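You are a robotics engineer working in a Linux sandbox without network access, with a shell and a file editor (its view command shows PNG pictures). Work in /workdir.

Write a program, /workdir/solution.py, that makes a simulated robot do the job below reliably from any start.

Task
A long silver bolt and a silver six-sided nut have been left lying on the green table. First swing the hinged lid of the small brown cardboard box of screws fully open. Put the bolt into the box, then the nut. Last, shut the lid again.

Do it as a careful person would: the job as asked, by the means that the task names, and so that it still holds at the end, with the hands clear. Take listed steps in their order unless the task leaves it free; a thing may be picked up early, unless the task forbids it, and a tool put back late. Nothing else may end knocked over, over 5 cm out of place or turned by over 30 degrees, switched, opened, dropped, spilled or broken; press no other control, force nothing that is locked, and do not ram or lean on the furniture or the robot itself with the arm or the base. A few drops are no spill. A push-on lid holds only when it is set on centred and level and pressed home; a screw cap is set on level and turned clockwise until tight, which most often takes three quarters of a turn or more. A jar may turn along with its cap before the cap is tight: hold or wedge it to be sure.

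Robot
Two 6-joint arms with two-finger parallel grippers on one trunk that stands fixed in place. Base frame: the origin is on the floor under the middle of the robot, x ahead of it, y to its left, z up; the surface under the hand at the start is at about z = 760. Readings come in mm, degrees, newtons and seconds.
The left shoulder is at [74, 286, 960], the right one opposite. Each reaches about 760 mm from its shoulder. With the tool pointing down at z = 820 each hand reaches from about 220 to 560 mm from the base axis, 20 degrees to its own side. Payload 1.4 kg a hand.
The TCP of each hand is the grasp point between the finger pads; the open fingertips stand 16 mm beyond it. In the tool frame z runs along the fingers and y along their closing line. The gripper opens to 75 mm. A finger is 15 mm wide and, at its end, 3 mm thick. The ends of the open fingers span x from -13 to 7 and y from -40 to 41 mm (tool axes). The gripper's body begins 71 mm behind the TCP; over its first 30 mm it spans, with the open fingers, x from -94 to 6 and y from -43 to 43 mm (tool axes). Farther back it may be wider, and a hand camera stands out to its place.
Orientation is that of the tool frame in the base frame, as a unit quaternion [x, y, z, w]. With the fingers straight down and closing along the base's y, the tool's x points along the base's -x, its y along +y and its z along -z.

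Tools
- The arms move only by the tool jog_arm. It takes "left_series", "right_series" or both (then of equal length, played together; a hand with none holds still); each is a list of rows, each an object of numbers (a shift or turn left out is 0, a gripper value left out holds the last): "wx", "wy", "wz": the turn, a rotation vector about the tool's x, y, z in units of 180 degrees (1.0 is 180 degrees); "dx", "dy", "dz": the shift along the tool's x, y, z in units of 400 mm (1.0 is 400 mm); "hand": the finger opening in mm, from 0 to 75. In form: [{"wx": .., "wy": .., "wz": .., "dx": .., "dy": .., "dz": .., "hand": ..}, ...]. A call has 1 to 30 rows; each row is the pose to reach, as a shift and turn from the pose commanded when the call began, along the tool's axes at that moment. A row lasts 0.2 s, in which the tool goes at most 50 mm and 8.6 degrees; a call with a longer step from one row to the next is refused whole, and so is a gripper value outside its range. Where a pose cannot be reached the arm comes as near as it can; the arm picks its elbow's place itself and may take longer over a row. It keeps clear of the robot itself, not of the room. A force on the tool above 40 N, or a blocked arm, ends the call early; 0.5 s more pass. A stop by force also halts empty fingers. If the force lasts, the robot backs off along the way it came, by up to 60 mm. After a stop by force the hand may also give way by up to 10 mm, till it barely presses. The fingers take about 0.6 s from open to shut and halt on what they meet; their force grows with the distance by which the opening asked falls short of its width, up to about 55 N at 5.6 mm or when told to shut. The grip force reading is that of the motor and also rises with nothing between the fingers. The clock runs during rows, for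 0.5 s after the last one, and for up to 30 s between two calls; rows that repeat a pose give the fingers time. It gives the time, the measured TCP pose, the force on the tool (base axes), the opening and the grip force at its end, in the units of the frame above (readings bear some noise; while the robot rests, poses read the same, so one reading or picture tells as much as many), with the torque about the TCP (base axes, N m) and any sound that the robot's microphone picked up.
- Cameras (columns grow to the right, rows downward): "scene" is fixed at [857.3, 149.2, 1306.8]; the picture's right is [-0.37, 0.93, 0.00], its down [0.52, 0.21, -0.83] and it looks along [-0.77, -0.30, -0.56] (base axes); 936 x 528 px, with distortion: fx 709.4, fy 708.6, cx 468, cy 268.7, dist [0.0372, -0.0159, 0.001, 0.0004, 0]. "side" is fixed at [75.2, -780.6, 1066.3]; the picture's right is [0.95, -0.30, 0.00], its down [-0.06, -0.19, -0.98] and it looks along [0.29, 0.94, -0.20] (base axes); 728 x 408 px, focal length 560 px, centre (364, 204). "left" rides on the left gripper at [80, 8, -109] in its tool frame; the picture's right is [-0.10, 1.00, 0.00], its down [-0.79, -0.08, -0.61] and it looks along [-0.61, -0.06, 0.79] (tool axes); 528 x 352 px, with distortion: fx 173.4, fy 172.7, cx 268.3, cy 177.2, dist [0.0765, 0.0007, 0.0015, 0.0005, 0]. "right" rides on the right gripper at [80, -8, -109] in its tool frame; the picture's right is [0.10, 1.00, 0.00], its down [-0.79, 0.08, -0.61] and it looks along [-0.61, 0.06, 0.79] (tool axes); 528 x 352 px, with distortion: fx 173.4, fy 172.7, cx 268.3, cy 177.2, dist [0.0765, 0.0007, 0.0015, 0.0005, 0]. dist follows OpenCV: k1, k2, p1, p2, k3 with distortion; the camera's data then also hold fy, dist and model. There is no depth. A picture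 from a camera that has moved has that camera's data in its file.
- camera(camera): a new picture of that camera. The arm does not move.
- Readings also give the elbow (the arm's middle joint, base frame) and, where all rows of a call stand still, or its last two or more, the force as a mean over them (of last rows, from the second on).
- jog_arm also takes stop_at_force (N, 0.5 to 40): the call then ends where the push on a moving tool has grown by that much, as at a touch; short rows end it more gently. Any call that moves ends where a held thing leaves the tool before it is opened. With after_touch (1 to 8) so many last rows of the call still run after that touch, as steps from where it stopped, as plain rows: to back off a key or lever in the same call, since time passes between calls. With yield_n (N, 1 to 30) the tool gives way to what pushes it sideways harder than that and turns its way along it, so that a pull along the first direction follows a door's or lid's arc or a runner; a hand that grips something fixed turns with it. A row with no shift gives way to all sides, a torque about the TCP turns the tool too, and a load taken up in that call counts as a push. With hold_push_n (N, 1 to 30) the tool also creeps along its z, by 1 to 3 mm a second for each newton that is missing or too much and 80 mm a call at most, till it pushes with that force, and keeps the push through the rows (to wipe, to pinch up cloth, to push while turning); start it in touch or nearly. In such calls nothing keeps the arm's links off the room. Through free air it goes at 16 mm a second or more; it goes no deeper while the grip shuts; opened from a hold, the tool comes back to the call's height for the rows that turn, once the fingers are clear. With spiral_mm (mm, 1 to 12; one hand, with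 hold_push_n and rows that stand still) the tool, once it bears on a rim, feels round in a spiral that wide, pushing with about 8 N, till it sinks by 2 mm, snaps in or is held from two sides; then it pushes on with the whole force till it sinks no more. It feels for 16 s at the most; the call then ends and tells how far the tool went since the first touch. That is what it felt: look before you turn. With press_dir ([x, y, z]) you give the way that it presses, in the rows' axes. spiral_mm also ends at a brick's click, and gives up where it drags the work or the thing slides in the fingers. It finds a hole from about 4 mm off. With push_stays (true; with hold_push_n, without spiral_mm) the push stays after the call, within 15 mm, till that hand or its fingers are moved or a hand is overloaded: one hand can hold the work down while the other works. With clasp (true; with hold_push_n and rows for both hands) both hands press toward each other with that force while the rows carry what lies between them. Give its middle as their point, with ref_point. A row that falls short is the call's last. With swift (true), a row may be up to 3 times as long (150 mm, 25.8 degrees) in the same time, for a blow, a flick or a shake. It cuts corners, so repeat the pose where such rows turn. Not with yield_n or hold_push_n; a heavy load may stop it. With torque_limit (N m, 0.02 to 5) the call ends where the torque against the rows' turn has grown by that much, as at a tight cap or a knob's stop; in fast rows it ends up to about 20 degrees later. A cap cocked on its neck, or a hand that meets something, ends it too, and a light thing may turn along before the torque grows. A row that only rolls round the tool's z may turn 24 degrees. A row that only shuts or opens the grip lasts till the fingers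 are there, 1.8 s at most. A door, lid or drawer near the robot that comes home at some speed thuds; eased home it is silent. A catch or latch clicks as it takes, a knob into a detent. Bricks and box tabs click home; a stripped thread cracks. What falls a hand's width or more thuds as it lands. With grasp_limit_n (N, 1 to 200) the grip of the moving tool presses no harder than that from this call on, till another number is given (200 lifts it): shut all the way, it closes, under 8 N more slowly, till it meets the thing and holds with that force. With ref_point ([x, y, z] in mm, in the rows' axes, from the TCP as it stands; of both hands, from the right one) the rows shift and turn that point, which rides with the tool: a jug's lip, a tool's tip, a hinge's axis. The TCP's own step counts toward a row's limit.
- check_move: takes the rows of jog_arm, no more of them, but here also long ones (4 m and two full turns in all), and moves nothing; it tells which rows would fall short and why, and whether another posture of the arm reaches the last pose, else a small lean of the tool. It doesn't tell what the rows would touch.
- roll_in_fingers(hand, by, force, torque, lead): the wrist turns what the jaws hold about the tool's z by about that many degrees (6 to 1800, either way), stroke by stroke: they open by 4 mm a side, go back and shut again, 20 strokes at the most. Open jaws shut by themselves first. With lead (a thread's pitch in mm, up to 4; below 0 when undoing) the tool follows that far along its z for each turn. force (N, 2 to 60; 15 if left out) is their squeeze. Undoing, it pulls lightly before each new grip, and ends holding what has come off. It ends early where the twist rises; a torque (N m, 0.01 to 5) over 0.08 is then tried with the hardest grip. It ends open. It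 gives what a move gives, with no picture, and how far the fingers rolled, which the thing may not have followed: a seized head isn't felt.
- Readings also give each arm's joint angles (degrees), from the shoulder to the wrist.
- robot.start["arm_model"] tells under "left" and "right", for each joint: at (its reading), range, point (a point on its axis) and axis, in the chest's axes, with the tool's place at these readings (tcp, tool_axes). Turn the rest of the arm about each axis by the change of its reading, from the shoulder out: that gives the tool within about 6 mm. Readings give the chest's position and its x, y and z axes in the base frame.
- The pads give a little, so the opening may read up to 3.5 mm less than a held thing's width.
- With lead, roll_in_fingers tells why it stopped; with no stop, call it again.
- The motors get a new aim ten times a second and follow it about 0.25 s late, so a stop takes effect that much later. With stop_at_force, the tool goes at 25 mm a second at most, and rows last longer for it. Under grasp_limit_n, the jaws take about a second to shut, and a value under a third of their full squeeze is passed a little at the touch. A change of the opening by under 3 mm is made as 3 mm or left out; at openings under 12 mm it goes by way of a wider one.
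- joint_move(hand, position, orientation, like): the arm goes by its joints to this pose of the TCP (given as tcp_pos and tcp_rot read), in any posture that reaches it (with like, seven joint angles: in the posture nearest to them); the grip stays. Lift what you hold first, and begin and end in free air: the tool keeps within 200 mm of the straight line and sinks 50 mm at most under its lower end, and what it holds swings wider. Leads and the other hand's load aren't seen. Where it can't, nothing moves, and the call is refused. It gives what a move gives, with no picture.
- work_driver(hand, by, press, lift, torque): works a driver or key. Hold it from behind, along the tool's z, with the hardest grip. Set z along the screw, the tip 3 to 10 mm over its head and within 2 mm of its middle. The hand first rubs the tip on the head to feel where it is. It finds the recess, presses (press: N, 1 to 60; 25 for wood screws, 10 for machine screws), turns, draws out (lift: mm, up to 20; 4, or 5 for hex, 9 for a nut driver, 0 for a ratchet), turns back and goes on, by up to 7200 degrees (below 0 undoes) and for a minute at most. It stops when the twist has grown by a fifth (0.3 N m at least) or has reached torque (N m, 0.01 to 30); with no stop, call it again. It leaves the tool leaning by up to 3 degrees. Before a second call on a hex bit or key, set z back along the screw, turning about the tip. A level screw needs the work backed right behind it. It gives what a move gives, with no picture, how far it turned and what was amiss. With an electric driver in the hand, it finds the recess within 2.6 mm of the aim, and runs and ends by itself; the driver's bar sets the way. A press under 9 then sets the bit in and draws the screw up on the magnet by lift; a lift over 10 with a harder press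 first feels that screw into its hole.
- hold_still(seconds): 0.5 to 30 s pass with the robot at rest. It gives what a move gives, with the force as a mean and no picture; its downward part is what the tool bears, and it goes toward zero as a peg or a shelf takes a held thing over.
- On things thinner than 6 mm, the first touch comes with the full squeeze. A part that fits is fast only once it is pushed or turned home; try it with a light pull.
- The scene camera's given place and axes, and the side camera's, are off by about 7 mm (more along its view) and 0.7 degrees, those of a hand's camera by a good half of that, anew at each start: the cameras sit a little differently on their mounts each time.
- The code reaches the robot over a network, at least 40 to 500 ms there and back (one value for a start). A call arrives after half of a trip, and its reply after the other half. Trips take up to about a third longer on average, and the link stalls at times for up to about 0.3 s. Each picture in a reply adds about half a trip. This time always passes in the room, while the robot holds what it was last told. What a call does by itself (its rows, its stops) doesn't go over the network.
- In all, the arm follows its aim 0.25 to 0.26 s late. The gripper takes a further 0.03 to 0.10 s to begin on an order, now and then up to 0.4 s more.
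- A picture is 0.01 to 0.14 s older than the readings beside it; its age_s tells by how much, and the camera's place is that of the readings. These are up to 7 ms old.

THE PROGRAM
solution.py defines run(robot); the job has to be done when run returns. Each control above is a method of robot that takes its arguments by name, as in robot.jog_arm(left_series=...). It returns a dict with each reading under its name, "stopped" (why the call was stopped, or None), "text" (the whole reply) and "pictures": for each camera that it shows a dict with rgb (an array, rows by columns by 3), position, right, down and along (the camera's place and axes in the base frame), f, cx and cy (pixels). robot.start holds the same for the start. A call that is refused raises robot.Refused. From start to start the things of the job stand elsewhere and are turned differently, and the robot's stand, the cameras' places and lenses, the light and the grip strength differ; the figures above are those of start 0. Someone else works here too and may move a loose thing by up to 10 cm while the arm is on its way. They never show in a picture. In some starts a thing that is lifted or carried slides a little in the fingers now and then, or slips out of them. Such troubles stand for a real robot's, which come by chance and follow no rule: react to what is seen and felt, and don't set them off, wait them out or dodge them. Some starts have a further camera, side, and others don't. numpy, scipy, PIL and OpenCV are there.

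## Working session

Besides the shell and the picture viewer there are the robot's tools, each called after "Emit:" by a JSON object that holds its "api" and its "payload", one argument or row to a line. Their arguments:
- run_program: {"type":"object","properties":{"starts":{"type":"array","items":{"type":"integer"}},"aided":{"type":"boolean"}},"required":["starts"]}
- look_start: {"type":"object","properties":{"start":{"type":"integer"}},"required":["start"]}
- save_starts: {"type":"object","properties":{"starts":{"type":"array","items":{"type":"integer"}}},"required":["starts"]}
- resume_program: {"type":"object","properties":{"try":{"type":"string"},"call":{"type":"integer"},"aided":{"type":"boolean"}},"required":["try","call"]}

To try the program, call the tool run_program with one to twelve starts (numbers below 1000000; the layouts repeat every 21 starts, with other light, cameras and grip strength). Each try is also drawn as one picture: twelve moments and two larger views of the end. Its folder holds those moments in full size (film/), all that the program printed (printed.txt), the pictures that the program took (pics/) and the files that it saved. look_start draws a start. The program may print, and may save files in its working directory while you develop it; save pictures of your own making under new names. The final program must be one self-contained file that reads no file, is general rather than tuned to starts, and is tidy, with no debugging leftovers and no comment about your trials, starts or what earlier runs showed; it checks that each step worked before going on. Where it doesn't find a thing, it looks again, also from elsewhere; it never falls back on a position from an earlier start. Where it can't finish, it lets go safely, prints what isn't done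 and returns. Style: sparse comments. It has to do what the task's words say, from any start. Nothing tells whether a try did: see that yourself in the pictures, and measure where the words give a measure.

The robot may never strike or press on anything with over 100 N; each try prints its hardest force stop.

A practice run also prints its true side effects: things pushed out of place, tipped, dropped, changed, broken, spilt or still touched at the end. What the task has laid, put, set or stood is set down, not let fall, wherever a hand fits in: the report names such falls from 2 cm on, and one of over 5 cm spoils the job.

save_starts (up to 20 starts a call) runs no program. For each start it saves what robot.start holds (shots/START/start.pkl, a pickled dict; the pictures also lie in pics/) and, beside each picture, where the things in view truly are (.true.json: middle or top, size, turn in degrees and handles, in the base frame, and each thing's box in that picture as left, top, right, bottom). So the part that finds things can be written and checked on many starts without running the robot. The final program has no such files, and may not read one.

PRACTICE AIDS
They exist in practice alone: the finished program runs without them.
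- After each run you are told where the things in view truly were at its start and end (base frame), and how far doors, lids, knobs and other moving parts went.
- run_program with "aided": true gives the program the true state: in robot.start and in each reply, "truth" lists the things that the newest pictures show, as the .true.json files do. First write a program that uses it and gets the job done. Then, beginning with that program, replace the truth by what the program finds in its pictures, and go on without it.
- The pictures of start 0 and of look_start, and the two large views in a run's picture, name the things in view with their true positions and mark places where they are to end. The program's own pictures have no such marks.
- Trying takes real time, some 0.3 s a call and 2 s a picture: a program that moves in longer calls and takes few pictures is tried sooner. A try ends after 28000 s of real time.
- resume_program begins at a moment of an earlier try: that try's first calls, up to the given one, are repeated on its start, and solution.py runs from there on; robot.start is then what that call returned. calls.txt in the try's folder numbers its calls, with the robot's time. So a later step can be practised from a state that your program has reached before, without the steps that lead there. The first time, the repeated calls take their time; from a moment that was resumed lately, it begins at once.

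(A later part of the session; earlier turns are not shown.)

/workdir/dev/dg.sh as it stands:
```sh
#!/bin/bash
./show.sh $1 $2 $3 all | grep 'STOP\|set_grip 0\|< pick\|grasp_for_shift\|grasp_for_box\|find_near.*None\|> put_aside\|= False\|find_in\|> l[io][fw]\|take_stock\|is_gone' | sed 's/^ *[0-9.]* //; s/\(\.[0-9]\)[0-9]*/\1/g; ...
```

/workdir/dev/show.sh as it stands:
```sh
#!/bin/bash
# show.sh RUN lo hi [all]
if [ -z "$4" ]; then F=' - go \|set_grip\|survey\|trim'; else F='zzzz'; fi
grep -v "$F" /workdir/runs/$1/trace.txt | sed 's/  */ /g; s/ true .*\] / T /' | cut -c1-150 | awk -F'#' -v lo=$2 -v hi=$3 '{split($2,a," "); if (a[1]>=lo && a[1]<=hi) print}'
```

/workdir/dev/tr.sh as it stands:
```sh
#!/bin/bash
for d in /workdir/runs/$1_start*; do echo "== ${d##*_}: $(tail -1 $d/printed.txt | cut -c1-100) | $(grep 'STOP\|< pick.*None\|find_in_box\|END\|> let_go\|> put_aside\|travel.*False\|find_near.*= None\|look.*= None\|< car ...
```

Emit:
{"api": "run_program", "payload": {
  "starts": [143,144,145,146,147,148,149,150,151,152,153,154],
  "aided": true
}}

```text
start 143: the program ran to its end; ended at 189 s after 106 calls; force stops 0; side effects: none; picture: runs/019_start143/film.png
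truly, at the start (base frame, mm): screw box lid middle [429.0, -50.0, 811.0], turned to -0.0 degrees (shut 0.0, open 115.0); spare bolt middle [366.0, 47.0, 769.0], turned -3.0 degrees; spare nut middle [390.0, -339.0, 764.0], turned 9.0 degrees; box of screws middle [430.0, -50.0, 785.0], turned -90.0 degrees; gauge zero key middle [569.0, -250.0, 921.0], slid to -0.0 (shut 0.0, open 2.0); orange gauge lifter middle [588.0, -225.0, 828.0], slid to -0.0 (shut 0.0, open 20.0); small steel-top scale tare button middle [564.0, -130.0, 779.0], slid to -0.0 (shut 0.0, open 2.0); thickness gauge middle [625.0, -250.0, 855.0], turned -90.0 degrees
truly, at the end (base frame, mm): screw box lid middle [429.0, -50.0, 811.0], turned to -0.0 degrees (shut 0.0, open 115.0); gauge zero key middle [569.0, -250.0, 921.0], slid to -0.0 (shut 0.0, open 2.0); orange gauge lifter middle [588.0, -225.0, 828.0], slid to -0.0 (shut 0.0, open 20.0); box of screws middle [430.0, -50.0, 785.0], turned -90.0 degrees; lot card middle [585.0, 410.0, 760.0], turned -97.0 degrees; thickness gauge middle [625.0, -250.0, 855.0], turned -90.0 degrees; small steel-top scale tare button middle [564.0, -130.0, 779.0], slid to -0.0 (shut 0.0, open 2.0); insulating tape strip middle [552.0, 515.0, 763.0], turned -90.0 degrees; tape liner plate middle [563.0, 538.0, 761.0], turned -90.0 degrees; insulating tape strip middle [552.0, 561.0, 763.0], turned -90.0 degrees; blue tester clamp middle [664.0, -461.0, 816.0], turned to 61.9 degrees (shut 0.0, open 62.0)
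truly, parts that move: screw box lid turns from 0 (shut) to 115 (open) degrees: -0 at the start, -0 to 116.1 on the way, -0 at the end; gauge zero key slides from 0 (shut) to 2 (open) mm: -0 at the start, -0 to -0 on the way, -0 at the end; orange gauge lifter slides from 0 (shut) to 20 (open) mm: -0 at the start, -0 to -0 on the way, -0 at the end; small steel-top scale tare button slides from 0 (shut) to 2 (open) mm: -0 at the start, -0 to -0 on the way, -0 at the end; blue tester clamp turns from 0 (shut) to 62 (open) degrees: 61.9 at the start, 61.9 to 61.9 on the way, 61.9 at the end
Done: the bolt and the nut are in the box, and its lid is shut.

start 144: the program ran to its end; ended at 174 s after 98 calls; force stops 0; side effects: none; picture: runs/019_start144/film.png
truly, at the start (base frame, mm): screw box lid middle [429.0, 0.0, 811.0], turned to -0.0 degrees (shut 0.0, open 115.0); spare bolt middle [314.0, 111.0, 769.0], turned 122.0 degrees; spare nut middle [434.0, -83.0, 764.0], turned -67.0 degrees; box of screws middle [430.0, 0.0, 785.0], turned -90.0 degrees; gauge zero key middle [569.0, -200.0, 921.0], slid to -0.0 (shut 0.0, open 2.0); small steel-top scale tare button middle [564.0, -80.0, 779.0], slid to -0.0 (shut 0.0, open 2.0); orange gauge lifter middle [588.0, -175.0, 828.0], slid to -0.0 (shut 0.0, open 20.0); thickness gauge middle [625.0, -200.0, 855.0], turned -90.0 degrees; small steel-top scale middle [650.0, -25.0, 769.0], turned -90.0 degrees
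truly, at the end (base frame, mm): screw box lid middle [429.0, 0.0, 811.0], turned to -0.0 degrees (shut 0.0, open 115.0); spare bolt middle [429.0, 11.0, 770.0], turned 88.0 degrees; spare nut middle [431.0, -34.0, 768.0], turned 90.0 degrees; gauge zero key middle [569.0, -200.0, 921.0], slid to -0.0 (shut 0.0, open 2.0); orange gauge lifter middle [588.0, -175.0, 828.0], slid to -0.0 (shut 0.0, open 20.0); lot card middle [585.0, 460.0, 760.0], turned -97.0 degrees; box of screws middle [430.0, 0.0, 785.0], turned -90.0 degrees; thickness gauge middle [625.0, -200.0, 855.0], turned -90.0 degrees; blue tester clamp middle [664.0, -411.0, 816.0], turned to 61.9 degrees (shut 0.0, open 62.0); small steel-top scale tare button middle [564.0, -80.0, 779.0], slid to -0.0 (shut 0.0, open 2.0); insulating tape strip middle [552.0, 565.0, 763.0], turned -90.0 degrees; tape liner plate middle [563.0, 588.0, 761.0], turned -90.0 degrees; insulating tape strip middle [552.0, 611.0, 763.0], turned -90.0 degrees; cell tray middle [705.0, 225.0, 766.0], turned -90.0 degrees
truly, parts that move: screw box lid turns from 0 (shut) to 115 (open) degrees: -0 at the start, -0 to 117.3 on the way, -0 at the end; gauge zero key slides from 0 (shut) to 2 (open) mm: -0 at the start, -0 to -0 on the way, -0 at the end; small steel-top scale tare button slides from 0 (shut) to 2 (open) mm: -0 at the start, -0 to -0 on the way, -0 at the end; orange gauge lifter slides from 0 (shut) to 20 (open) mm: -0 at the start, -0 to -0 on the way, -0 at the end; blue tester clamp turns from 0 (shut) to 62 (open) degrees: 61.9 at the start, 61.9 to 61.9 on the way, 61.9 at the end
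Done: the bolt and the nut are in the box, and its lid is shut.

start 145: the program ran to its end; ended at 193 s after 98 calls; force stops 0; side effects: none; picture: runs/019_start145/film.png
truly, at the start (base frame, mm): screw box lid middle [429.0, 0.0, 811.0], turned to -0.0 degrees (shut 0.0, open 115.0); spare bolt middle [324.0, 136.0, 769.0], turned -3.0 degrees; spare nut middle [412.0, -113.0, 764.0], turned 121.0 degrees; gauge zero key middle [569.0, -200.0, 921.0], slid to -0.0 (shut 0.0, open 2.0); box of screws middle [430.0, 0.0, 785.0], turned -90.0 degrees; orange gauge lifter middle [588.0, -175.0, 828.0], slid to -0.0 (shut 0.0, open 20.0); small steel-top scale tare button middle [564.0, -80.0, 779.0], slid to -0.0 (shut 0.0, open 2.0); thickness gauge middle [625.0, -200.0, 855.0], turned -90.0 degrees; small steel-top scale middle [650.0, -25.0, 769.0], turned -90.0 degrees
truly, at the end (base frame, mm): screw box lid middle [429.0, 0.0, 811.0], turned to -0.0 degrees (shut 0.0, open 115.0); spare bolt middle [430.0, 16.0, 770.0], turned -94.0 degrees; spare nut middle [428.0, -35.0, 770.0], turned -148.0 degrees; gauge zero key middle [569.0, -200.0, 921.0], slid to -0.0 (shut 0.0, open 2.0); orange gauge lifter middle [588.0, -175.0, 828.0], slid to -0.0 (shut 0.0, open 20.0); lot card middle [585.0, 460.0, 760.0], turned -97.0 degrees; thickness gauge middle [625.0, -200.0, 855.0], turned -90.0 degrees; box of screws middle [430.0, 0.0, 785.0], turned -90.0 degrees; blue tester clamp middle [664.0, -411.0, 816.0], turned to 61.9 degrees (shut 0.0, open 62.0); small steel-top scale tare button middle [564.0, -80.0, 779.0], slid to -0.0 (shut 0.0, open 2.0); insulating tape strip middle [552.0, 565.0, 763.0], turned -90.0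 degrees; tape liner plate middle [563.0, 588.0, 761.0], turned -90.0 degrees; insulating tape strip middle [552.0, 611.0, 763.0], turned -90.0 degrees
truly, parts that move: screw box lid turns from 0 (shut) to 115 (open) degrees: -0 at the start, -0 to 116.1 on the way, -0 at the end; gauge zero key slides from 0 (shut) to 2 (open) mm: -0 at the start, -0 to -0 on the way, -0 at the end; orange gauge lifter slides from 0 (shut) to 20 (open) mm: -0 at the start, -0 to -0 on the way, -0 at the end; small steel-top scale tare button slides from 0 (shut) to 2 (open) mm: -0 at the start, -0 to -0 on the way, -0 at the end; blue tester clamp turns from 0 (shut) to 62 (open) degrees: 61.9 at the start, 61.9 to 61.9 on the way, 61.9 at the end; tester power switch turns from -22 (shut) to 22 (open) degrees: 22 at the start, 22 to 22 on the way, 22 at the end
Done: the bolt and the nut are in the box, and its lid is shut.

start 146: the program ran to its end; ended at 210 s after 118 calls; force stops 0; side effects: none; picture: runs/019_start146/film.png
truly, at the start (base frame, mm): screw box lid middle [429.0, -50.0, 811.0], turned to -0.0 degrees (shut 0.0, open 115.0); spare bolt middle [401.0, 61.0, 769.0], turned -38.0 degrees; spare nut middle [293.0, -242.0, 764.0], turned 146.0 degrees; gauge zero key middle [569.0, -250.0, 921.0], slid to -0.0 (shut 0.0, open 2.0); box of screws middle [430.0, -50.0, 785.0], turned -90.0 degrees; orange gauge lifter middle [588.0, -225.0, 828.0], slid to -0.0 (shut 0.0, open 20.0); small steel-top scale tare button middle [564.0, -130.0, 779.0], slid to -0.0 (shut 0.0, open 2.0); thickness gauge middle [625.0, -250.0, 855.0], turned -90.0 degrees; small steel-top scale middle [650.0, -75.0, 769.0], turned -90.0 degrees
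truly, at the end (base frame, mm): screw box lid middle [429.0, -50.0, 811.0], turned to -0.0 degrees (shut 0.0, open 115.0); spare bolt middle [430.0, -33.0, 770.0], turned -92.0 degrees; spare nut middle [431.0, -71.0, 771.0], turned 160.0 degrees; gauge zero key middle [569.0, -250.0, 921.0], slid to -0.0 (shut 0.0, open 2.0); orange gauge lifter middle [588.0, -225.0, 828.0], slid to -0.0 (shut 0.0, open 20.0); box of screws middle [430.0, -50.0, 785.0], turned -90.0 degrees; thickness gauge middle [625.0, -250.0, 855.0], turned -90.0 degrees; lot card middle [585.0, 410.0, 760.0], turned -97.0 degrees; small steel-top scale tare button middle [564.0, -130.0, 779.0], slid to -0.0 (shut 0.0, open 2.0); insulating tape strip middle [552.0, 515.0, 763.0], turned -90.0 degrees; tape liner plate middle [563.0, 538.0, 761.0], turned -90.0 degrees; insulating tape strip middle [552.0, 561.0, 763.0], turned -90.0 degrees; blue tester clamp middle [664.0, -461.0, 816.0], turned to 61.9 degrees (shut 0.0, open 62.0)
truly, parts that move: screw box lid turns from 0 (shut) to 115 (open) degrees: -0 at the start, -0 to 115.5 on the way, -0 at the end; gauge zero key slides from 0 (shut) to 2 (open) mm: -0 at the start, -0 to -0 on the way, -0 at the end; orange gauge lifter slides from 0 (shut) to 20 (open) mm: -0 at the start, -0 to -0 on the way, -0 at the end; small steel-top scale tare button slides from 0 (shut) to 2 (open) mm: -0 at the start, -0 to -0 on the way, -0 at the end; blue tester clamp turns from 0 (shut) to 62 (open) degrees: 61.9 at the start, 61.9 to 61.9 on the way, 61.9 at the end; top pedestal drawer slides from 0 (shut) to 455 (open) mm: 0 at the start, 0 to 0 on the way, 0 at the end
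Done: the bolt and the nut are in the box, and its lid is shut.

start 147: the program ran to its end; ended at 261 s after 129 calls; force stops 0; side effects: none; picture: runs/019_start147/film.png
truly, at the start (base frame, mm): screw box lid middle [429.0, -50.0, 811.0], turned to -0.0 degrees (shut 0.0, open 115.0); spare bolt middle [322.0, 33.0, 769.0], turned 78.0 degrees; spare nut middle [328.0, -259.0, 764.0], turned -26.0 degrees; box of screws middle [430.0, -50.0, 785.0], turned -90.0 degrees; gauge zero key middle [569.0, -250.0, 921.0], slid to -0.0 (shut 0.0, open 2.0); orange gauge lifter middle [588.0, -225.0, 828.0], slid to -0.0 (shut 0.0, open 20.0); small steel-top scale tare button middle [564.0, -130.0, 779.0], slid to -0.0 (shut 0.0, open 2.0); thickness gauge middle [625.0, -250.0, 855.0], turned -90.0 degrees; small steel-top scale middle [650.0, -75.0, 769.0], turned -90.0 degrees
truly, at the end (base frame, mm): screw box lid middle [429.0, -50.0, 811.0], turned to -0.0 degrees (shut 0.0, open 115.0); gauge zero key middle [569.0, -250.0, 921.0], slid to -0.0 (shut 0.0, open 2.0); orange gauge lifter middle [588.0, -225.0, 828.0], slid to -0.0 (shut 0.0, open 20.0); box of screws middle [430.0, -50.0, 785.0], turned -90.0 degrees; lot card middle [585.0, 410.0, 760.0], turned -97.0 degrees; thickness gauge middle [625.0, -250.0, 855.0], turned -90.0 degrees; small steel-top scale tare button middle [564.0, -130.0, 779.0], slid to -0.0 (shut 0.0, open 2.0); insulating tape strip middle [552.0, 515.0, 763.0], turned -90.0 degrees; tape liner plate middle [563.0, 538.0, 761.0], turned -90.0 degrees; insulating tape strip middle [552.0, 561.0, 763.0], turned -90.0 degrees; blue tester clamp middle [664.0, -461.0, 816.0], turned to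 61.9 degrees (shut 0.0, open 62.0)
truly, parts that move: screw box lid turns from 0 (shut) to 115 (open) degrees: -0 at the start, -0 to 115.7 on the way, -0 at the end; gauge zero key slides from 0 (shut) to 2 (open) mm: -0 at the start, -0 to -0 on the way, -0 at the end; orange gauge lifter slides from 0 (shut) to 20 (open) mm: -0 at the start, -0 to -0 on the way, -0 at the end; small steel-top scale tare button slides from 0 (shut) to 2 (open) mm: -0 at the start, -0 to -0 on the way, -0 at the end; blue tester clamp turns from 0 (shut) to 62 (open) degrees: 61.9 at the start, 61.9 to 61.9 on the way, 61.9 at the end
Done: the bolt and the nut are in the box, and its lid is shut.

start 148: the program ran to its end; ended at 160 s after 97 calls; force stops 0; side effects: none; picture: runs/019_start148/film.png
truly, at the start (base frame, mm): screw box lid middle [429.0, 50.0, 811.0], turned to -0.0 degrees (shut 0.0, open 115.0); spare bolt middle [479.0, 240.0, 769.0], turned 57.0 degrees; box of screws top [430.0, 50.0, 761.0], turned -90.0 degrees; spare nut middle [349.0, -95.0, 764.0], turned -154.0 degrees; box of screws middle [430.0, 50.0, 785.0], turned -90.0 degrees; gauge zero key middle [569.0, -150.0, 921.0], slid to -0.0 (shut 0.0, open 2.0); orange gauge lifter middle [588.0, -125.0, 828.0], slid to -0.0 (shut 0.0, open 20.0); small steel-top scale tare button middle [564.0, -30.0, 779.0], slid to -0.0 (shut 0.0, open 2.0); thickness gauge middle [625.0, -150.0, 855.0], turned -90.0 degrees; small steel-top scale middle [650.0, 25.0, 769.0], turned -90.0 degrees
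truly, at the end (base frame, mm): screw box lid middle [429.0, 50.0, 811.0], turned to -0.0 degrees (shut 0.0, open 115.0); spare bolt middle [431.0, 65.0, 771.0], turned 94.0 degrees; box of screws top [430.0, 50.0, 761.0], turned -90.0 degrees; spare nut middle [433.0, 16.0, 770.0], turned -144.0 degrees; gauge zero key middle [569.0, -150.0, 921.0], slid to -0.0 (shut 0.0, open 2.0); box of screws middle [430.0, 50.0, 785.0], turned -90.0 degrees; orange gauge lifter middle [588.0, -125.0, 828.0], slid to -0.0 (shut 0.0, open 20.0); blue tester clamp middle [664.0, -361.0, 816.0], turned to 61.9 degrees (shut 0.0, open 62.0); lot card middle [585.0, 510.0, 760.0], turned -97.0 degrees; thickness gauge middle [625.0, -150.0, 855.0], turned -90.0 degrees; small steel-top scale tare button middle [564.0, -30.0, 779.0], slid to -0.0 (shut 0.0, open 2.0); insulating tape strip middle [552.0, 615.0, 763.0], turned -90.0 degrees; cell tray middle [705.0, 275.0, 766.0], turned -90.0 degrees; tape liner plate middle [563.0, 638.0, 761.0], turned -90.0 degrees
truly, parts that move: screw box lid turns from 0 (shut) to 115 (open) degrees: -0 at the start, -0 to 115.2 on the way, -0 at the end; gauge zero key slides from 0 (shut) to 2 (open) mm: -0 at the start, -0 to -0 on the way, -0 at the end; orange gauge lifter slides from 0 (shut) to 20 (open) mm: -0 at the start, -0 to -0 on the way, -0 at the end; small steel-top scale tare button slides from 0 (shut) to 2 (open) mm: -0 at the start, -0 to -0 on the way, -0 at the end; blue tester clamp turns from 0 (shut) to 62 (open) degrees: 61.9 at the start, 61.9 to 61.9 on the way, 61.9 at the end
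Done: the bolt and the nut are in the box, and its lid is shut.

start 149: the program ran to its end; ended at 209 s after 115 calls; force stops 0; side effects: none; picture: runs/019_start149/film.png
truly, at the start (base frame, mm): screw box lid middle [479.0, 50.0, 811.0], turned to -0.0 degrees (shut 0.0, open 115.0); spare bolt middle [388.0, 259.0, 769.0], turned -40.0 degrees; spare nut middle [427.0, -144.0, 764.0], turned 170.0 degrees; box of screws middle [480.0, 50.0, 785.0], turned -90.0 degrees; gauge zero key middle [619.0, -150.0, 921.0], slid to -0.0 (shut 0.0, open 2.0); orange gauge lifter middle [638.0, -125.0, 828.0], slid to -0.0 (shut 0.0, open 20.0); small steel-top scale tare button middle [614.0, -30.0, 779.0], slid to -0.0 (shut 0.0, open 2.0)
truly, at the end (base frame, mm): screw box lid middle [479.0, 50.0, 811.0], turned to -0.0 degrees (shut 0.0, open 115.0); spare bolt middle [481.0, 63.0, 770.0], turned -92.0 degrees; spare nut middle [484.0, 18.0, 769.0], turned 148.0 degrees; gauge zero key middle [619.0, -150.0, 921.0], slid to -0.0 (shut 0.0, open 2.0); box of screws middle [480.0, 50.0, 785.0], turned -90.0 degrees; orange gauge lifter middle [638.0, -125.0, 828.0], slid to -0.0 (shut 0.0, open 20.0); thickness gauge middle [675.0, -150.0, 855.0], turned -90.0 degrees; lot card middle [635.0, 510.0, 760.0], turned -97.0 degrees; blue tester clamp middle [714.0, -361.0, 816.0], turned to 61.9 degrees (shut 0.0, open 62.0)
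truly, parts that move: screw box lid turns from 0 (shut) to 115 (open) degrees: -0 at the start, -0 to 114.5 on the way, -0 at the end; gauge zero key slides from 0 (shut) to 2 (open) mm: -0 at the start, -0 to -0 on the way, -0 at the end; orange gauge lifter slides from 0 (shut) to 20 (open) mm: -0 at the start, -0 to -0 on the way, -0 at the end; small steel-top scale tare button slides from 0 (shut) to 2 (open) mm: -0 at the start, -0 to -0 on the way, -0 at the end; blue tester clamp turns from 0 (shut) to 62 (open) degrees: 61.9 at the start, 61.9 to 61.9 on the way, 61.9 at the end
Done: the bolt and the nut are in the box, and its lid is shut.

start 150: the program ran to its end; ended at 177 s after 103 calls; force stops 0; side effects: none; picture: runs/019_start150/film.png
truly, at the start (base frame, mm): screw box lid middle [429.0, -50.0, 811.0], turned to -0.0 degrees (shut 0.0, open 115.0); spare bolt middle [382.0, 127.0, 769.0], turned 163.0 degrees; box of screws top [430.0, -50.0, 761.0], turned -90.0 degrees; spare nut middle [438.0, -221.0, 764.0], turned 167.0 degrees; box of screws middle [430.0, -50.0, 785.0], turned -90.0 degrees; gauge zero key middle [569.0, -250.0, 921.0], slid to -0.0 (shut 0.0, open 2.0); orange gauge lifter middle [588.0, -225.0, 828.0], slid to -0.0 (shut 0.0, open 20.0); small steel-top scale tare button middle [564.0, -130.0, 779.0], slid to -0.0 (shut 0.0, open 2.0); thickness gauge middle [625.0, -250.0, 855.0], turned -90.0 degrees; small steel-top scale middle [650.0, -75.0, 769.0], turned -90.0 degrees
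truly, at the end (base frame, mm): screw box lid middle [429.0, -50.0, 811.0], turned to -0.0 degrees (shut 0.0, open 115.0); spare bolt middle [428.0, -37.0, 770.0], turned 92.0 degrees; box of screws top [430.0, -50.0, 761.0], turned -90.0 degrees; spare nut middle [430.0, -85.0, 768.0], turned 144.0 degrees; gauge zero key middle [569.0, -250.0, 921.0], slid to -0.0 (shut 0.0, open 2.0); orange gauge lifter middle [588.0, -225.0, 828.0], slid to -0.0 (shut 0.0, open 20.0); box of screws middle [430.0, -50.0, 785.0], turned -90.0 degrees; lot card middle [585.0, 410.0, 760.0], turned -97.0 degrees; thickness gauge middle [625.0, -250.0, 855.0], turned -90.0 degrees; small steel-top scale tare button middle [564.0, -130.0, 779.0], slid to -0.0 (shut 0.0, open 2.0); insulating tape strip middle [552.0, 515.0, 763.0], turned -90.0 degrees; tape liner plate middle [563.0, 538.0, 761.0], turned -90.0 degrees; insulating tape strip middle [552.0, 561.0, 763.0], turned -90.0 degrees; blue tester clamp middle [664.0, -461.0, 816.0], turned to 61.9 degrees (shut 0.0, open 62.0)
truly, parts that move: screw box lid turns from 0 (shut) to 115 (open) degrees: -0 at the start, -0 to 117.4 on the way, -0 at the end; gauge zero key slides from 0 (shut) to 2 (open) mm: -0 at the start, -0 to -0 on the way, -0 at the end; orange gauge lifter slides from 0 (shut) to 20 (open) mm: -0 at the start, -0 to -0 on the way, -0 at the end; small steel-top scale tare button slides from 0 (shut) to 2 (open) mm: -0 at the start, -0 to -0 on the way, -0 at the end; blue tester clamp turns from 0 (shut) to 62 (open) degrees: 61.9 at the start, 61.9 to 61.9 on the way, 61.9 at the end; top pedestal drawer slides from 0 (shut) to 455 (open) mm: 0 at the start, 0 to 0 on the way, 0 at the end
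Done: the bolt and the nut are in the box, and its lid is shut.

start 151: the program ran to its end; ended at 203 s after 107 calls; force stops 0; side effects: none; picture: runs/019_start151/film.png
truly, at the start (base frame, mm): screw box lid middle [429.0, 0.0, 811.0], turned to -0.0 degrees (shut 0.0, open 115.0); spare bolt middle [350.0, 129.0, 769.0], turned -12.0 degrees; spare nut middle [426.0, -118.0, 764.0], turned 21.0 degrees; gauge zero key middle [569.0, -200.0, 921.0], slid to -0.0 (shut 0.0, open 2.0); box of screws middle [430.0, 0.0, 785.0], turned -90.0 degrees; orange gauge lifter middle [588.0, -175.0, 828.0], slid to -0.0 (shut 0.0, open 20.0); small steel-top scale tare button middle [564.0, -80.0, 779.0], slid to -0.0 (shut 0.0, open 2.0); thickness gauge middle [625.0, -200.0, 855.0], turned -90.0 degrees; small steel-top scale middle [650.0, -25.0, 769.0], turned -90.0 degrees
truly, at the end (base frame, mm): screw box lid middle [429.0, 0.0, 811.0], turned to -0.0 degrees (shut 0.0, open 115.0); gauge zero key middle [569.0, -200.0, 921.0], slid to -0.0 (shut 0.0, open 2.0); orange gauge lifter middle [588.0, -175.0, 828.0], slid to -0.0 (shut 0.0, open 20.0); lot card middle [585.0, 460.0, 760.0], turned -97.0 degrees; thickness gauge middle [625.0, -200.0, 855.0], turned -90.0 degrees; box of screws middle [430.0, 0.0, 785.0], turned -90.0 degrees; small steel-top scale tare button middle [564.0, -80.0, 779.0], slid to -0.0 (shut 0.0, open 2.0); blue tester clamp middle [664.0, -411.0, 816.0], turned to 61.9 degrees (shut 0.0, open 62.0); insulating tape strip middle [552.0, 565.0, 763.0], turned -90.0 degrees; tape liner plate middle [563.0, 588.0, 761.0], turned -90.0 degrees; insulating tape strip middle [552.0, 611.0, 763.0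], turned -90.0 degrees; cell tray middle [705.0, 225.0, 766.0], turned -90.0 degrees
truly, parts that move: screw box lid turns from 0 (shut) to 115 (open) degrees: -0 at the start, -0 to 115.4 on the way, -0 at the end; gauge zero key slides from 0 (shut) to 2 (open) mm: -0 at the start, -0 to -0 on the way, -0 at the end; orange gauge lifter slides from 0 (shut) to 20 (open) mm: -0 at the start, -0 to -0 on the way, -0 at the end; small steel-top scale tare button slides from 0 (shut) to 2 (open) mm: -0 at the start, -0 to -0 on the way, -0 at the end; blue tester clamp turns from 0 (shut) to 62 (open) degrees: 61.9 at the start, 61.9 to 61.9 on the way, 61.9 at the end
Done: the bolt and the nut are in the box, and its lid is shut.

start 152: the program ran to its end; ended at 243 s after 111 calls; force stops 0; side effects: none; picture: runs/019_start152/film.png
truly, at the start (base frame, mm): screw box lid middle [429.0, 50.0, 811.0], turned to -0.0 degrees (shut 0.0, open 115.0); spare bolt middle [405.0, 154.0, 769.0], turned -53.0 degrees; box of screws top [430.0, 50.0, 761.0], turned -90.0 degrees; spare nut middle [330.0, -108.0, 764.0], turned -55.0 degrees; gauge zero key middle [569.0, -150.0, 921.0], slid to -0.0 (shut 0.0, open 2.0); box of screws middle [430.0, 50.0, 785.0], turned -90.0 degrees; orange gauge lifter middle [588.0, -125.0, 828.0], slid to -0.0 (shut 0.0, open 20.0); small steel-top scale tare button middle [564.0, -30.0, 779.0], slid to -0.0 (shut 0.0, open 2.0); thickness gauge middle [625.0, -150.0, 855.0], turned -90.0 degrees; small steel-top scale middle [650.0, 25.0, 769.0], turned -90.0 degrees
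truly, at the end (base frame, mm): screw box lid middle [430.0, 49.0, 811.0], turned to -0.0 degrees (shut 0.0, open 115.0); spare bolt middle [432.0, 66.0, 770.0], turned -92.0 degrees; box of screws top [431.0, 49.0, 761.0], turned -90.0 degrees; spare nut middle [433.0, 16.0, 768.0], turned -96.0 degrees; gauge zero key middle [569.0, -150.0, 921.0], slid to -0.0 (shut 0.0, open 2.0); box of screws middle [431.0, 49.0, 785.0], turned -90.0 degrees; orange gauge lifter middle [588.0, -125.0, 828.0], slid to -0.0 (shut 0.0, open 20.0); blue tester clamp middle [664.0, -361.0, 816.0], turned to 61.9 degrees (shut 0.0, open 62.0); thickness gauge middle [625.0, -150.0, 855.0], turned -90.0 degrees; lot card middle [585.0, 510.0, 760.0], turned -97.0 degrees; tester power switch middle [687.0, -278.0, 801.0], turned to 22.0 degrees (shut -22.0, open 22.0); small steel-top scale tare button middle [564.0, -30.0, 779.0], slid to -0.0 (shut 0.0, open 2.0); insulating tape strip middle [552.0, 615.0, 763.0], turned -90.0 degrees
truly, parts that move: screw box lid turns from 0 (shut) to 115 (open) degrees: -0 at the start, -0 to 115.4 on the way, -0 at the end; gauge zero key slides from 0 (shut) to 2 (open) mm: -0 at the start, -0 to -0 on the way, -0 at the end; orange gauge lifter slides from 0 (shut) to 20 (open) mm: -0 at the start, -0 to -0 on the way, -0 at the end; small steel-top scale tare button slides from 0 (shut) to 2 (open) mm: -0 at the start, -0 to -0 on the way, -0 at the end; blue tester clamp turns from 0 (shut) to 62 (open) degrees: 61.9 at the start, 61.9 to 61.9 on the way, 61.9 at the end; tester power switch turns from -22 (shut) to 22 (open) degrees: 22 at the start, 22 to 22 on the way, 22 at the end
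Done: the bolt and the nut are in the box, and its lid is shut.

start 153: the program ran to its end; ended at 405 s after 236 calls; force stops 0; side effects: none; picture: runs/019_start153/film.png
truly, at the start (base frame, mm): screw box lid middle [429.0, 0.0, 811.0], turned to -0.0 degrees (shut 0.0, open 115.0); spare bolt middle [511.0, 43.0, 769.0], turned -77.0 degrees; spare nut middle [467.0, -284.0, 764.0], turned -41.0 degrees; gauge zero key middle [569.0, -200.0, 921.0], slid to -0.0 (shut 0.0, open 2.0); box of screws middle [430.0, 0.0, 785.0], turned -90.0 degrees; orange gauge lifter middle [588.0, -175.0, 828.0], slid to -0.0 (shut 0.0, open 20.0); small steel-top scale tare button middle [564.0, -80.0, 779.0], slid to -0.0 (shut 0.0, open 2.0); thickness gauge middle [625.0, -200.0, 855.0], turned -90.0 degrees; tester power switch middle [687.0, -328.0, 801.0], turned to 22.0 degrees (shut -22.0, open 22.0); blue tester clamp middle [664.0, -411.0, 816.0], turned to 61.9 degrees (shut 0.0, open 62.0); small steel-top scale middle [650.0, -25.0, 769.0], turned -90.0 degrees
truly, at the end (base frame, mm): screw box lid middle [430.0, -1.0, 811.0], turned to -0.0 degrees (shut 0.0, open 115.0); gauge zero key middle [569.0, -200.0, 921.0], slid to -0.0 (shut 0.0, open 2.0); orange gauge lifter middle [588.0, -175.0, 828.0], slid to -0.0 (shut 0.0, open 20.0); lot card middle [585.0, 460.0, 760.0], turned -97.0 degrees; thickness gauge middle [625.0, -200.0, 855.0], turned -90.0 degrees; box of screws middle [431.0, -1.0, 785.0], turned -90.0 degrees; blue tester clamp middle [664.0, -411.0, 816.0], turned to 61.9 degrees (shut 0.0, open 62.0); small steel-top scale tare button middle [564.0, -80.0, 779.0], slid to -0.0 (shut 0.0, open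 2.0); insulating tape strip middle [552.0, 565.0, 763.0], turned -90.0 degrees; tester power switch middle [687.0, -328.0, 801.0], turned to 22.0 degrees (shut -22.0, open 22.0); tape liner plate middle [563.0, 588.0, 761.0], turned -90.0 degrees; insulating tape strip middle [552.0, 611.0, 763.0], turned -90.0 degrees; cell tray middle [705.0, 225.0, 766.0], turned -90.0 degrees
truly, parts that move: screw box lid turns from 0 (shut) to 115 (open) degrees: -0 at the start, -0 to 117.3 on the way, -0 at the end; gauge zero key slides from 0 (shut) to 2 (open) mm: -0 at the start, -0 to -0 on the way, -0 at the end; orange gauge lifter slides from 0 (shut) to 20 (open) mm: -0 at the start, -0 to -0 on the way, -0 at the end; small steel-top scale tare button slides from 0 (shut) to 2 (open) mm: -0 at the start, -0 to -0 on the way, -0 at the end; tester power switch turns from -22 (shut) to 22 (open) degrees: 22 at the start, 22 to 22 on the way, 22 at the end; blue tester clamp turns from 0 (shut) to 62 (open) degrees: 61.9 at the start, 61.9 to 61.9 on the way, 61.9 at the end; line breaker turns from -22 (shut) to 22 (open) degrees: 22 at the start, 22 to 22 on the way, 22 at the end
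Done: the bolt and the nut are in the box, and its lid is shut.

start 154: the program ran to its end; ended at 170 s after 98 calls; force stops 0; side effects: none; picture: runs/019_start154/film.png
truly, at the start (base frame, mm): screw box lid middle [429.0, -50.0, 811.0], turned to -0.0 degrees (shut 0.0, open 115.0); spare bolt middle [322.0, 43.0, 769.0], turned 61.0 degrees; spare nut middle [318.0, -245.0, 764.0], turned -174.0 degrees; gauge zero key middle [569.0, -250.0, 921.0], slid to -0.0 (shut 0.0, open 2.0); box of screws middle [430.0, -50.0, 785.0], turned -90.0 degrees; orange gauge lifter middle [588.0, -225.0, 828.0], slid to -0.0 (shut 0.0, open 20.0); small steel-top scale tare button middle [564.0, -130.0, 779.0], slid to -0.0 (shut 0.0, open 2.0); thickness gauge middle [625.0, -250.0, 855.0], turned -90.0 degrees; small steel-top scale middle [650.0, -75.0, 769.0], turned -90.0 degrees
truly, at the end (base frame, mm): screw box lid middle [429.0, -50.0, 811.0], turned to -0.0 degrees (shut 0.0, open 115.0); gauge zero key middle [569.0, -250.0, 921.0], slid to -0.0 (shut 0.0, open 2.0); orange gauge lifter middle [588.0, -225.0, 828.0], slid to -0.0 (shut 0.0, open 20.0); box of screws middle [430.0, -50.0, 785.0], turned -90.0 degrees; lot card middle [585.0, 410.0, 760.0], turned -97.0 degrees; thickness gauge middle [625.0, -250.0, 855.0], turned -90.0 degrees; small steel-top scale tare button middle [564.0, -130.0, 779.0], slid to -0.0 (shut 0.0, open 2.0); insulating tape strip middle [552.0, 515.0, 763.0], turned -90.0 degrees; tape liner plate middle [563.0, 538.0, 761.0], turned -90.0 degrees; insulating tape strip middle [552.0, 561.0, 763.0], turned -90.0 degrees; blue tester clamp middle [664.0, -461.0, 816.0], turned to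 61.9 degrees (shut 0.0, open 62.0)
truly, parts that move: screw box lid turns from 0 (shut) to 115 (open) degrees: -0 at the start, -0 to 115.4 on the way, -0 at the end; gauge zero key slides from 0 (shut) to 2 (open) mm: -0 at the start, -0 to -0 on the way, -0 at the end; orange gauge lifter slides from 0 (shut) to 20 (open) mm: -0 at the start, -0 to -0 on the way, -0 at the end; small steel-top scale tare button slides from 0 (shut) to 2 (open) mm: -0 at the start, -0 to -0 on the way, -0 at the end; blue tester clamp turns from 0 (shut) to 62 (open) degrees: 61.9 at the start, 61.9 to 61.9 on the way, 61.9 at the end
Done: the bolt and the nut are in the box, and its lid is shut.
```

```bash
cd /workdir/dev; ./tr.sh 019 | sed 's/Done: the bolt and the nut are in the box, and its lid is shut./Done/'; for s in 153 147; do echo "-- $s"; ./dg.sh 019_start$s 0 300 ; done
```

```text
== start143: Done | #61 {'bolt': 19.0} score [0.98, 0.73] |#88 {'bolt': 18.0} score [0.98, 0.68] |#106 END worst screw 25.0 [('bolt', [431.0, -39.0, 770.0], -90.0, 0), ('nut', [428.0, -85.0, 769.0], 36.0, 22)]| lifts 1 lowers 1
== start144: Done | #53 {'bolt': 5.0} score [0.87, 0.79] |#82 {'bolt': 10.0} score [0.86, 0.72] |#98 END worst screw 23.0 [('bolt', [429.0, 11.0, 770.0], 88.0, 0), ('nut', [431.0, -34.0, 768.0], 90.0, 21)]| lifts 1 lowers 1
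== start145: Done | #50 {'bolt': 13.0} score [0.87, 0.67] |#82 {'bolt': 14.0} score [0.88, 0.69] |#98 END worst screw 18.0 [('bolt', [430.0, 16.0, 770.0], -94.0, 0), ('nut', [428.0, -35.0, 770.0], -148.0, 30)]| lifts 1 lowers 1
== start146: Done | #40 STOPPED stopped in row 6 (left hand): the held thing left the tool; the commanded pose is now the measured one|#40 - travel left [ 41.1 53.9 53.4 64. 77.7 -45.7] 0 = False |#42 > put_aside bolt Move(2.7 left yaw -37 pitch 15 roll 0)|#42 > let_go |#44 < carry_to_box = None |#76 {'bolt': 24.0} score [0.93, 0.66] |#102 {'bolt': 24.0} score [0.93, 0.61] |#118 END worst screw 24.0 [('bolt', [430.0, -33.0, 770.0], -92.0, 0), ('nut', [431.0, -71.0, 771.0], 160.0, 46)]| lifts 1 lowers 1
== start147: Done | #34 - find_near left bolt[306.9 31.3] yaw 79 w1.0 = None |#35 < pick = None |#80 {'bolt': 25.0} score [0.93, 0.57] |#108 {'bolt': 24.0, 'nut': -33.0} score [0.91, 1.0] |#129 END worst screw 21.0 [('bolt', [427.0, -32.0, 769.0], -97.0, 60), ('nut', [429.0, -83.0, 772.0], -29.0, 13)]| lifts 1 lowers 1
== start148: Done | #49 {'bolt': 19.0} score [0.79, 0.62] |#79 {'bolt': 17.0} score [0.80, 0.70] |#97 END worst screw 23.0 [('bolt', [431.0, 65.0, 771.0], 94.0, 33), ('nut', [433.0, 16.0, 770.0], -144.0, 32)]| lifts 1 lowers 1
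== start149: Done | #57 {'bolt': 13.0} score [0.91, 0.67] |#97 {'bolt': 16.0} score [0.87, 0.72] |#115 END worst screw 83.0 [('bolt', [481.0, 63.0, 770.0], -92.0, 0), ('nut', [484.0, 18.0, 769.0], 148.0, 26)]| lifts 1 lowers 1
== start150: Done | #54 {'bolt': 15.0} score [0.94, 0.73] |#87 {'bolt': 13.0} score [0.93, 0.75] |#103 END worst screw 20.0 [('bolt', [428.0, -37.0, 770.0], 92.0, 0), ('nut', [430.0, -85.0, 768.0], 144.0, 24)]| lifts 1 lowers 1
== start151: Done | #59 {'bolt': 14.0} score [0.91, 0.76] |#88 {'bolt': 13.0, 'nut': -33.0} score [0.93, 0.94] |#107 END worst screw 22.0 [('bolt', [430.0, 12.0, 770.0], -91.0, 0), ('nut', [429.0, -33.0, 772.0], 154.0, 14)]| lifts 1 lowers 1
== start152: Done | #50 {'bolt': 16.0} score [0.85, 0.73] |#64 - find_near right nut[ 331.9 -102.7] yaw 4 w1.0 = None |#65 < pick = None |#94 {'bolt': 14.0, 'nut': -33.0} score [0.85, 0.87] |#111 END worst screw 13.0 [('bolt', [432.0, 66.0, 770.0], -92.0, 0), ('nut', [433.0, 16.0, 768.0], -96.0, 24)]| lifts 1 lowers 1
== start153: Done | #9 - find_near left bolt[503.5 48.3] yaw 108 w2.6 = None |#9 < pick = None |#19 - find_near left bolt[482.8 -10.5] yaw 110 w1.1 = None |#19 < pick = None |#42 STOPPED stopped in row 5 (left hand): the held thing left the tool; the commanded pose is now the measured one|#42 > let_go |#44 < pick = None |#112 > put_aside bolt Move(3.2 right yaw 102 pitch 30 roll 0)|#113 STOPPED stopped in row 5 (right hand): the held thing left the tool; the commanded pose is now the measured one|#113 - travel right [ 22.6 7.3 132.1 12.2 72.5 -32.2] 0 = False |#113 > let_go |#129 - find_near right bolt[480.8 1.2] yaw 99 w1.0 = None | lifts 2 lowers 2
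== start154: Done | #53 {'bolt': 12.0} score [0.93, 0.72] |#80 {'bolt': 15.0} score [0.94, 0.68] |#98 END worst screw 75.0 [('bolt', [432.0, -35.0, 770.0], 90.0, 0), ('nut', [428.0, -84.0, 769.0], -148.0, 29)]| lifts 1 lowers 1
-- 153
#0 stock bolt[513.9 44.9] y108 w2.1 nut[ 473.2 -282.8] y17 w2.1 
#6 stock bolt[503.5 48.3] y108 w2.6 nut[ 462.6 -279.8] y17 w2.3 
#6 box bolt = None 
#6 shift bolt = Move(2.7 left y-72 p15 r0) 
#9 find_near left bolt[503.5 48.3] y108 w2.6 = None 
#9 < pick = None 
#14 stock nut[ 457.4 -276.7] y16 w2.3 bolt[482.8 -10.5] y110 w1.1 
#14 box bolt = None 
#14 shift bolt = Move(17.7 left y-70 p30 r-14) 
#19 find_near left bolt[482.8 -10.5] y110 w1.1 = None 
#19 < pick = None 
#24 stock nut[ 456.2 -276.2] y16 w2.3 bolt[481.8 -10. ] y110 w1.0 
#24 box bolt = None 
#24 shift bolt = Move(20.0 left y-70 p30 r-14) 
#41 set_grip 0 = None w 8.3 
#42 STOPPED  5 (left hand): SLIP
#44 < pick = None 
#49 stock nut[ 457.5 -277.5] y16 w2.3 bolt[494.1 -9.5] y105 w1.0 
#49 box nut = Move(2.9 right y76 p15 r0) 
#49 > lift_lid 
#73 stock nut[ 456.3 -275.2] y16 w2.3 bolt[493.8 -8.5] y102 w1.4 
#73 box bolt = None 
#73 shift bolt = None 
#73 > lower_lid 
#88 stock nut[ 455.9 -274.9] y16 w2.3 bolt[492.2 -7.1] y105 w1.4 
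#88 box bolt = None 
#88 shift bolt = Move(3.2 right y105 p30 r0) 
#111 set_grip 0 = None w 8.3 
#112 < pick = Move(3.2 right y102 p30 r0) 
#112 > put_aside bolt Move(3.2 right y102 p30 r0)
#113 STOPPED  5 (right hand): SLIP
#113 travel right [ 22.6 7.3 132.1 12.2 72.5 -32.2] 0 = False 
#120 stock nut[ 452.7 -277.7] y16 w2.4 bolt[483.1 -1.5] y101 w1.0 
#120 box bolt = None 
#120 shift bolt = Move(6.7 right y101 p30 r3) 
#129 find_near right bolt[480.8 1.2] y99 w1.0 = None 
#129 is_gone right bolt[480.8 1.2] y99 w1.0 = False 
#131 find_near right bolt[480.8 1.2] y99 w1.0 = None 
#133 set_grip 0 = None w 8.3 
#134 < pick = Move(6.7 right y99 p30 r3) 
#134 > put_aside bolt Move(6.7 right y99 p30 r3)
#135 STOPPED  14 (right hand): SLIP
#135 travel right [ 22.9 7.4 132.1 11.9 72.8 -32. ] 0 = False 
#142 stock nut[ 451.7 -278.5] y16 w2.4 bolt[ 413.6 -103.4] y77 w1.2 
#142 box bolt = Move(3.6 right y77 p15 r-8) 
#142 box nut = Move(2.9 right y76 p15 r0) 
#142 > lift_lid 
#166 stock nut[ 451.6 -278. ] y16 w2.4 bolt[ 413.5 -102.9] y77 w1.5 
#166 box bolt = Move(3.5 right y77 p15 r-8) 
#177 set_grip 0 = None w 8.3 
#178 < pick = Move(3.5 right y70 p15 r-8) 
#188 find_in_box right = {'bolt': 11.0} score [0.8, 0.6] 
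#193 stock nut[ 450.9 -279.2] y16 w2.4 
#193 box nut = Move(1.1 right y76 p0 r0) 
#207 set_grip 0 = None w 15.5 
#208 < pick = Move(1.1 right y81 p0 r0) 
#218 find_in_box right = {'bolt': 5.0} score [0.8, 0.8] 
#218 peer nut = False 
#223 stock 
#223 > lower_lid 
#236 stock 
-- 147
#0 stock bolt[314.5 33.5] y74 w2.8 nut[ 322.1 -258.9] y-20 w3.3 
#6 stock bolt[307.6 29.2] y84 w3.7 nut[ 314.8 -257.8] y-23 w3.2 
#6 box bolt = Move(1.4 left y-96 p0 r0) 
#6 box nut = Move(2.9 right y97 p15 r0) 
#6 > lift_lid 
#29 stock bolt[308.7 29. ] y84 w2.7 nut[ 315.2 -257.5] y-25 w3.2 
#29 box bolt = Move(1.4 left y-96 p0 r0) 
#34 find_near left bolt[306.9 31.3] y79 w1.0 = None 
#34 is_gone left bolt[306.9 31.3] y79 w1.0 = True 
#35 < pick = None 
#40 stock nut[ 315.8 -257.6] y-22 w3.2 bolt[306.9 31.3] y79 w0.3 
#42 stock nut[ 315.8 -257.6] y-22 w3.2 bolt[388.4 45.4] y74 cut w0.7 
#44 stock nut[ 315.8 -257.6] y-22 w3.2 bolt[388.4 45.4] y74 cut w0.9 
#46 stock nut[ 315.8 -257.6] y-22 w4.2 bolt[388.4 45.4] y74 cut w1.2 
#48 stock nut[ 315.8 -257.6] y-22 w4.2 bolt[388.4 45.4] y74 cut w1.4 
#51 stock nut[ 315.8 -257.6] y-22 w4.2 bolt[388.4 45.4] y74 cut w1.4 
#53 stock nut[ 315.8 -257.6] y-22 w5.2 bolt[388.4 45.4] y74 cut w1.6 
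#55 stock nut[ 315.8 -257.6] y-22 w5.2 bolt[387.5 48.9] y75 w2.4 
#55 box bolt = Move(2.7 left y75 p0 r0) 
#67 set_grip 0 = None w 8.4 
#68 < pick = Move(2.7 left y72 p0 r0) 
#80 find_in_box right = {'bolt': 25.0} score [0.9, 0.5] 
#85 stock nut[ 316.5 -257.6] y-23 w3.2 
#85 box nut = Move(1.0 right y97 p0 r0) 
#97 set_grip 0 = None w 15.4 
#98 < pick = Move(1.0 right y92 p0 r0) 
#108 find_in_box right = {'bolt': 24.0, 'nut': -33.0} score [0.9, 1.0] 
#113 stock 
#113 > lower_lid 
#129 stock 
```

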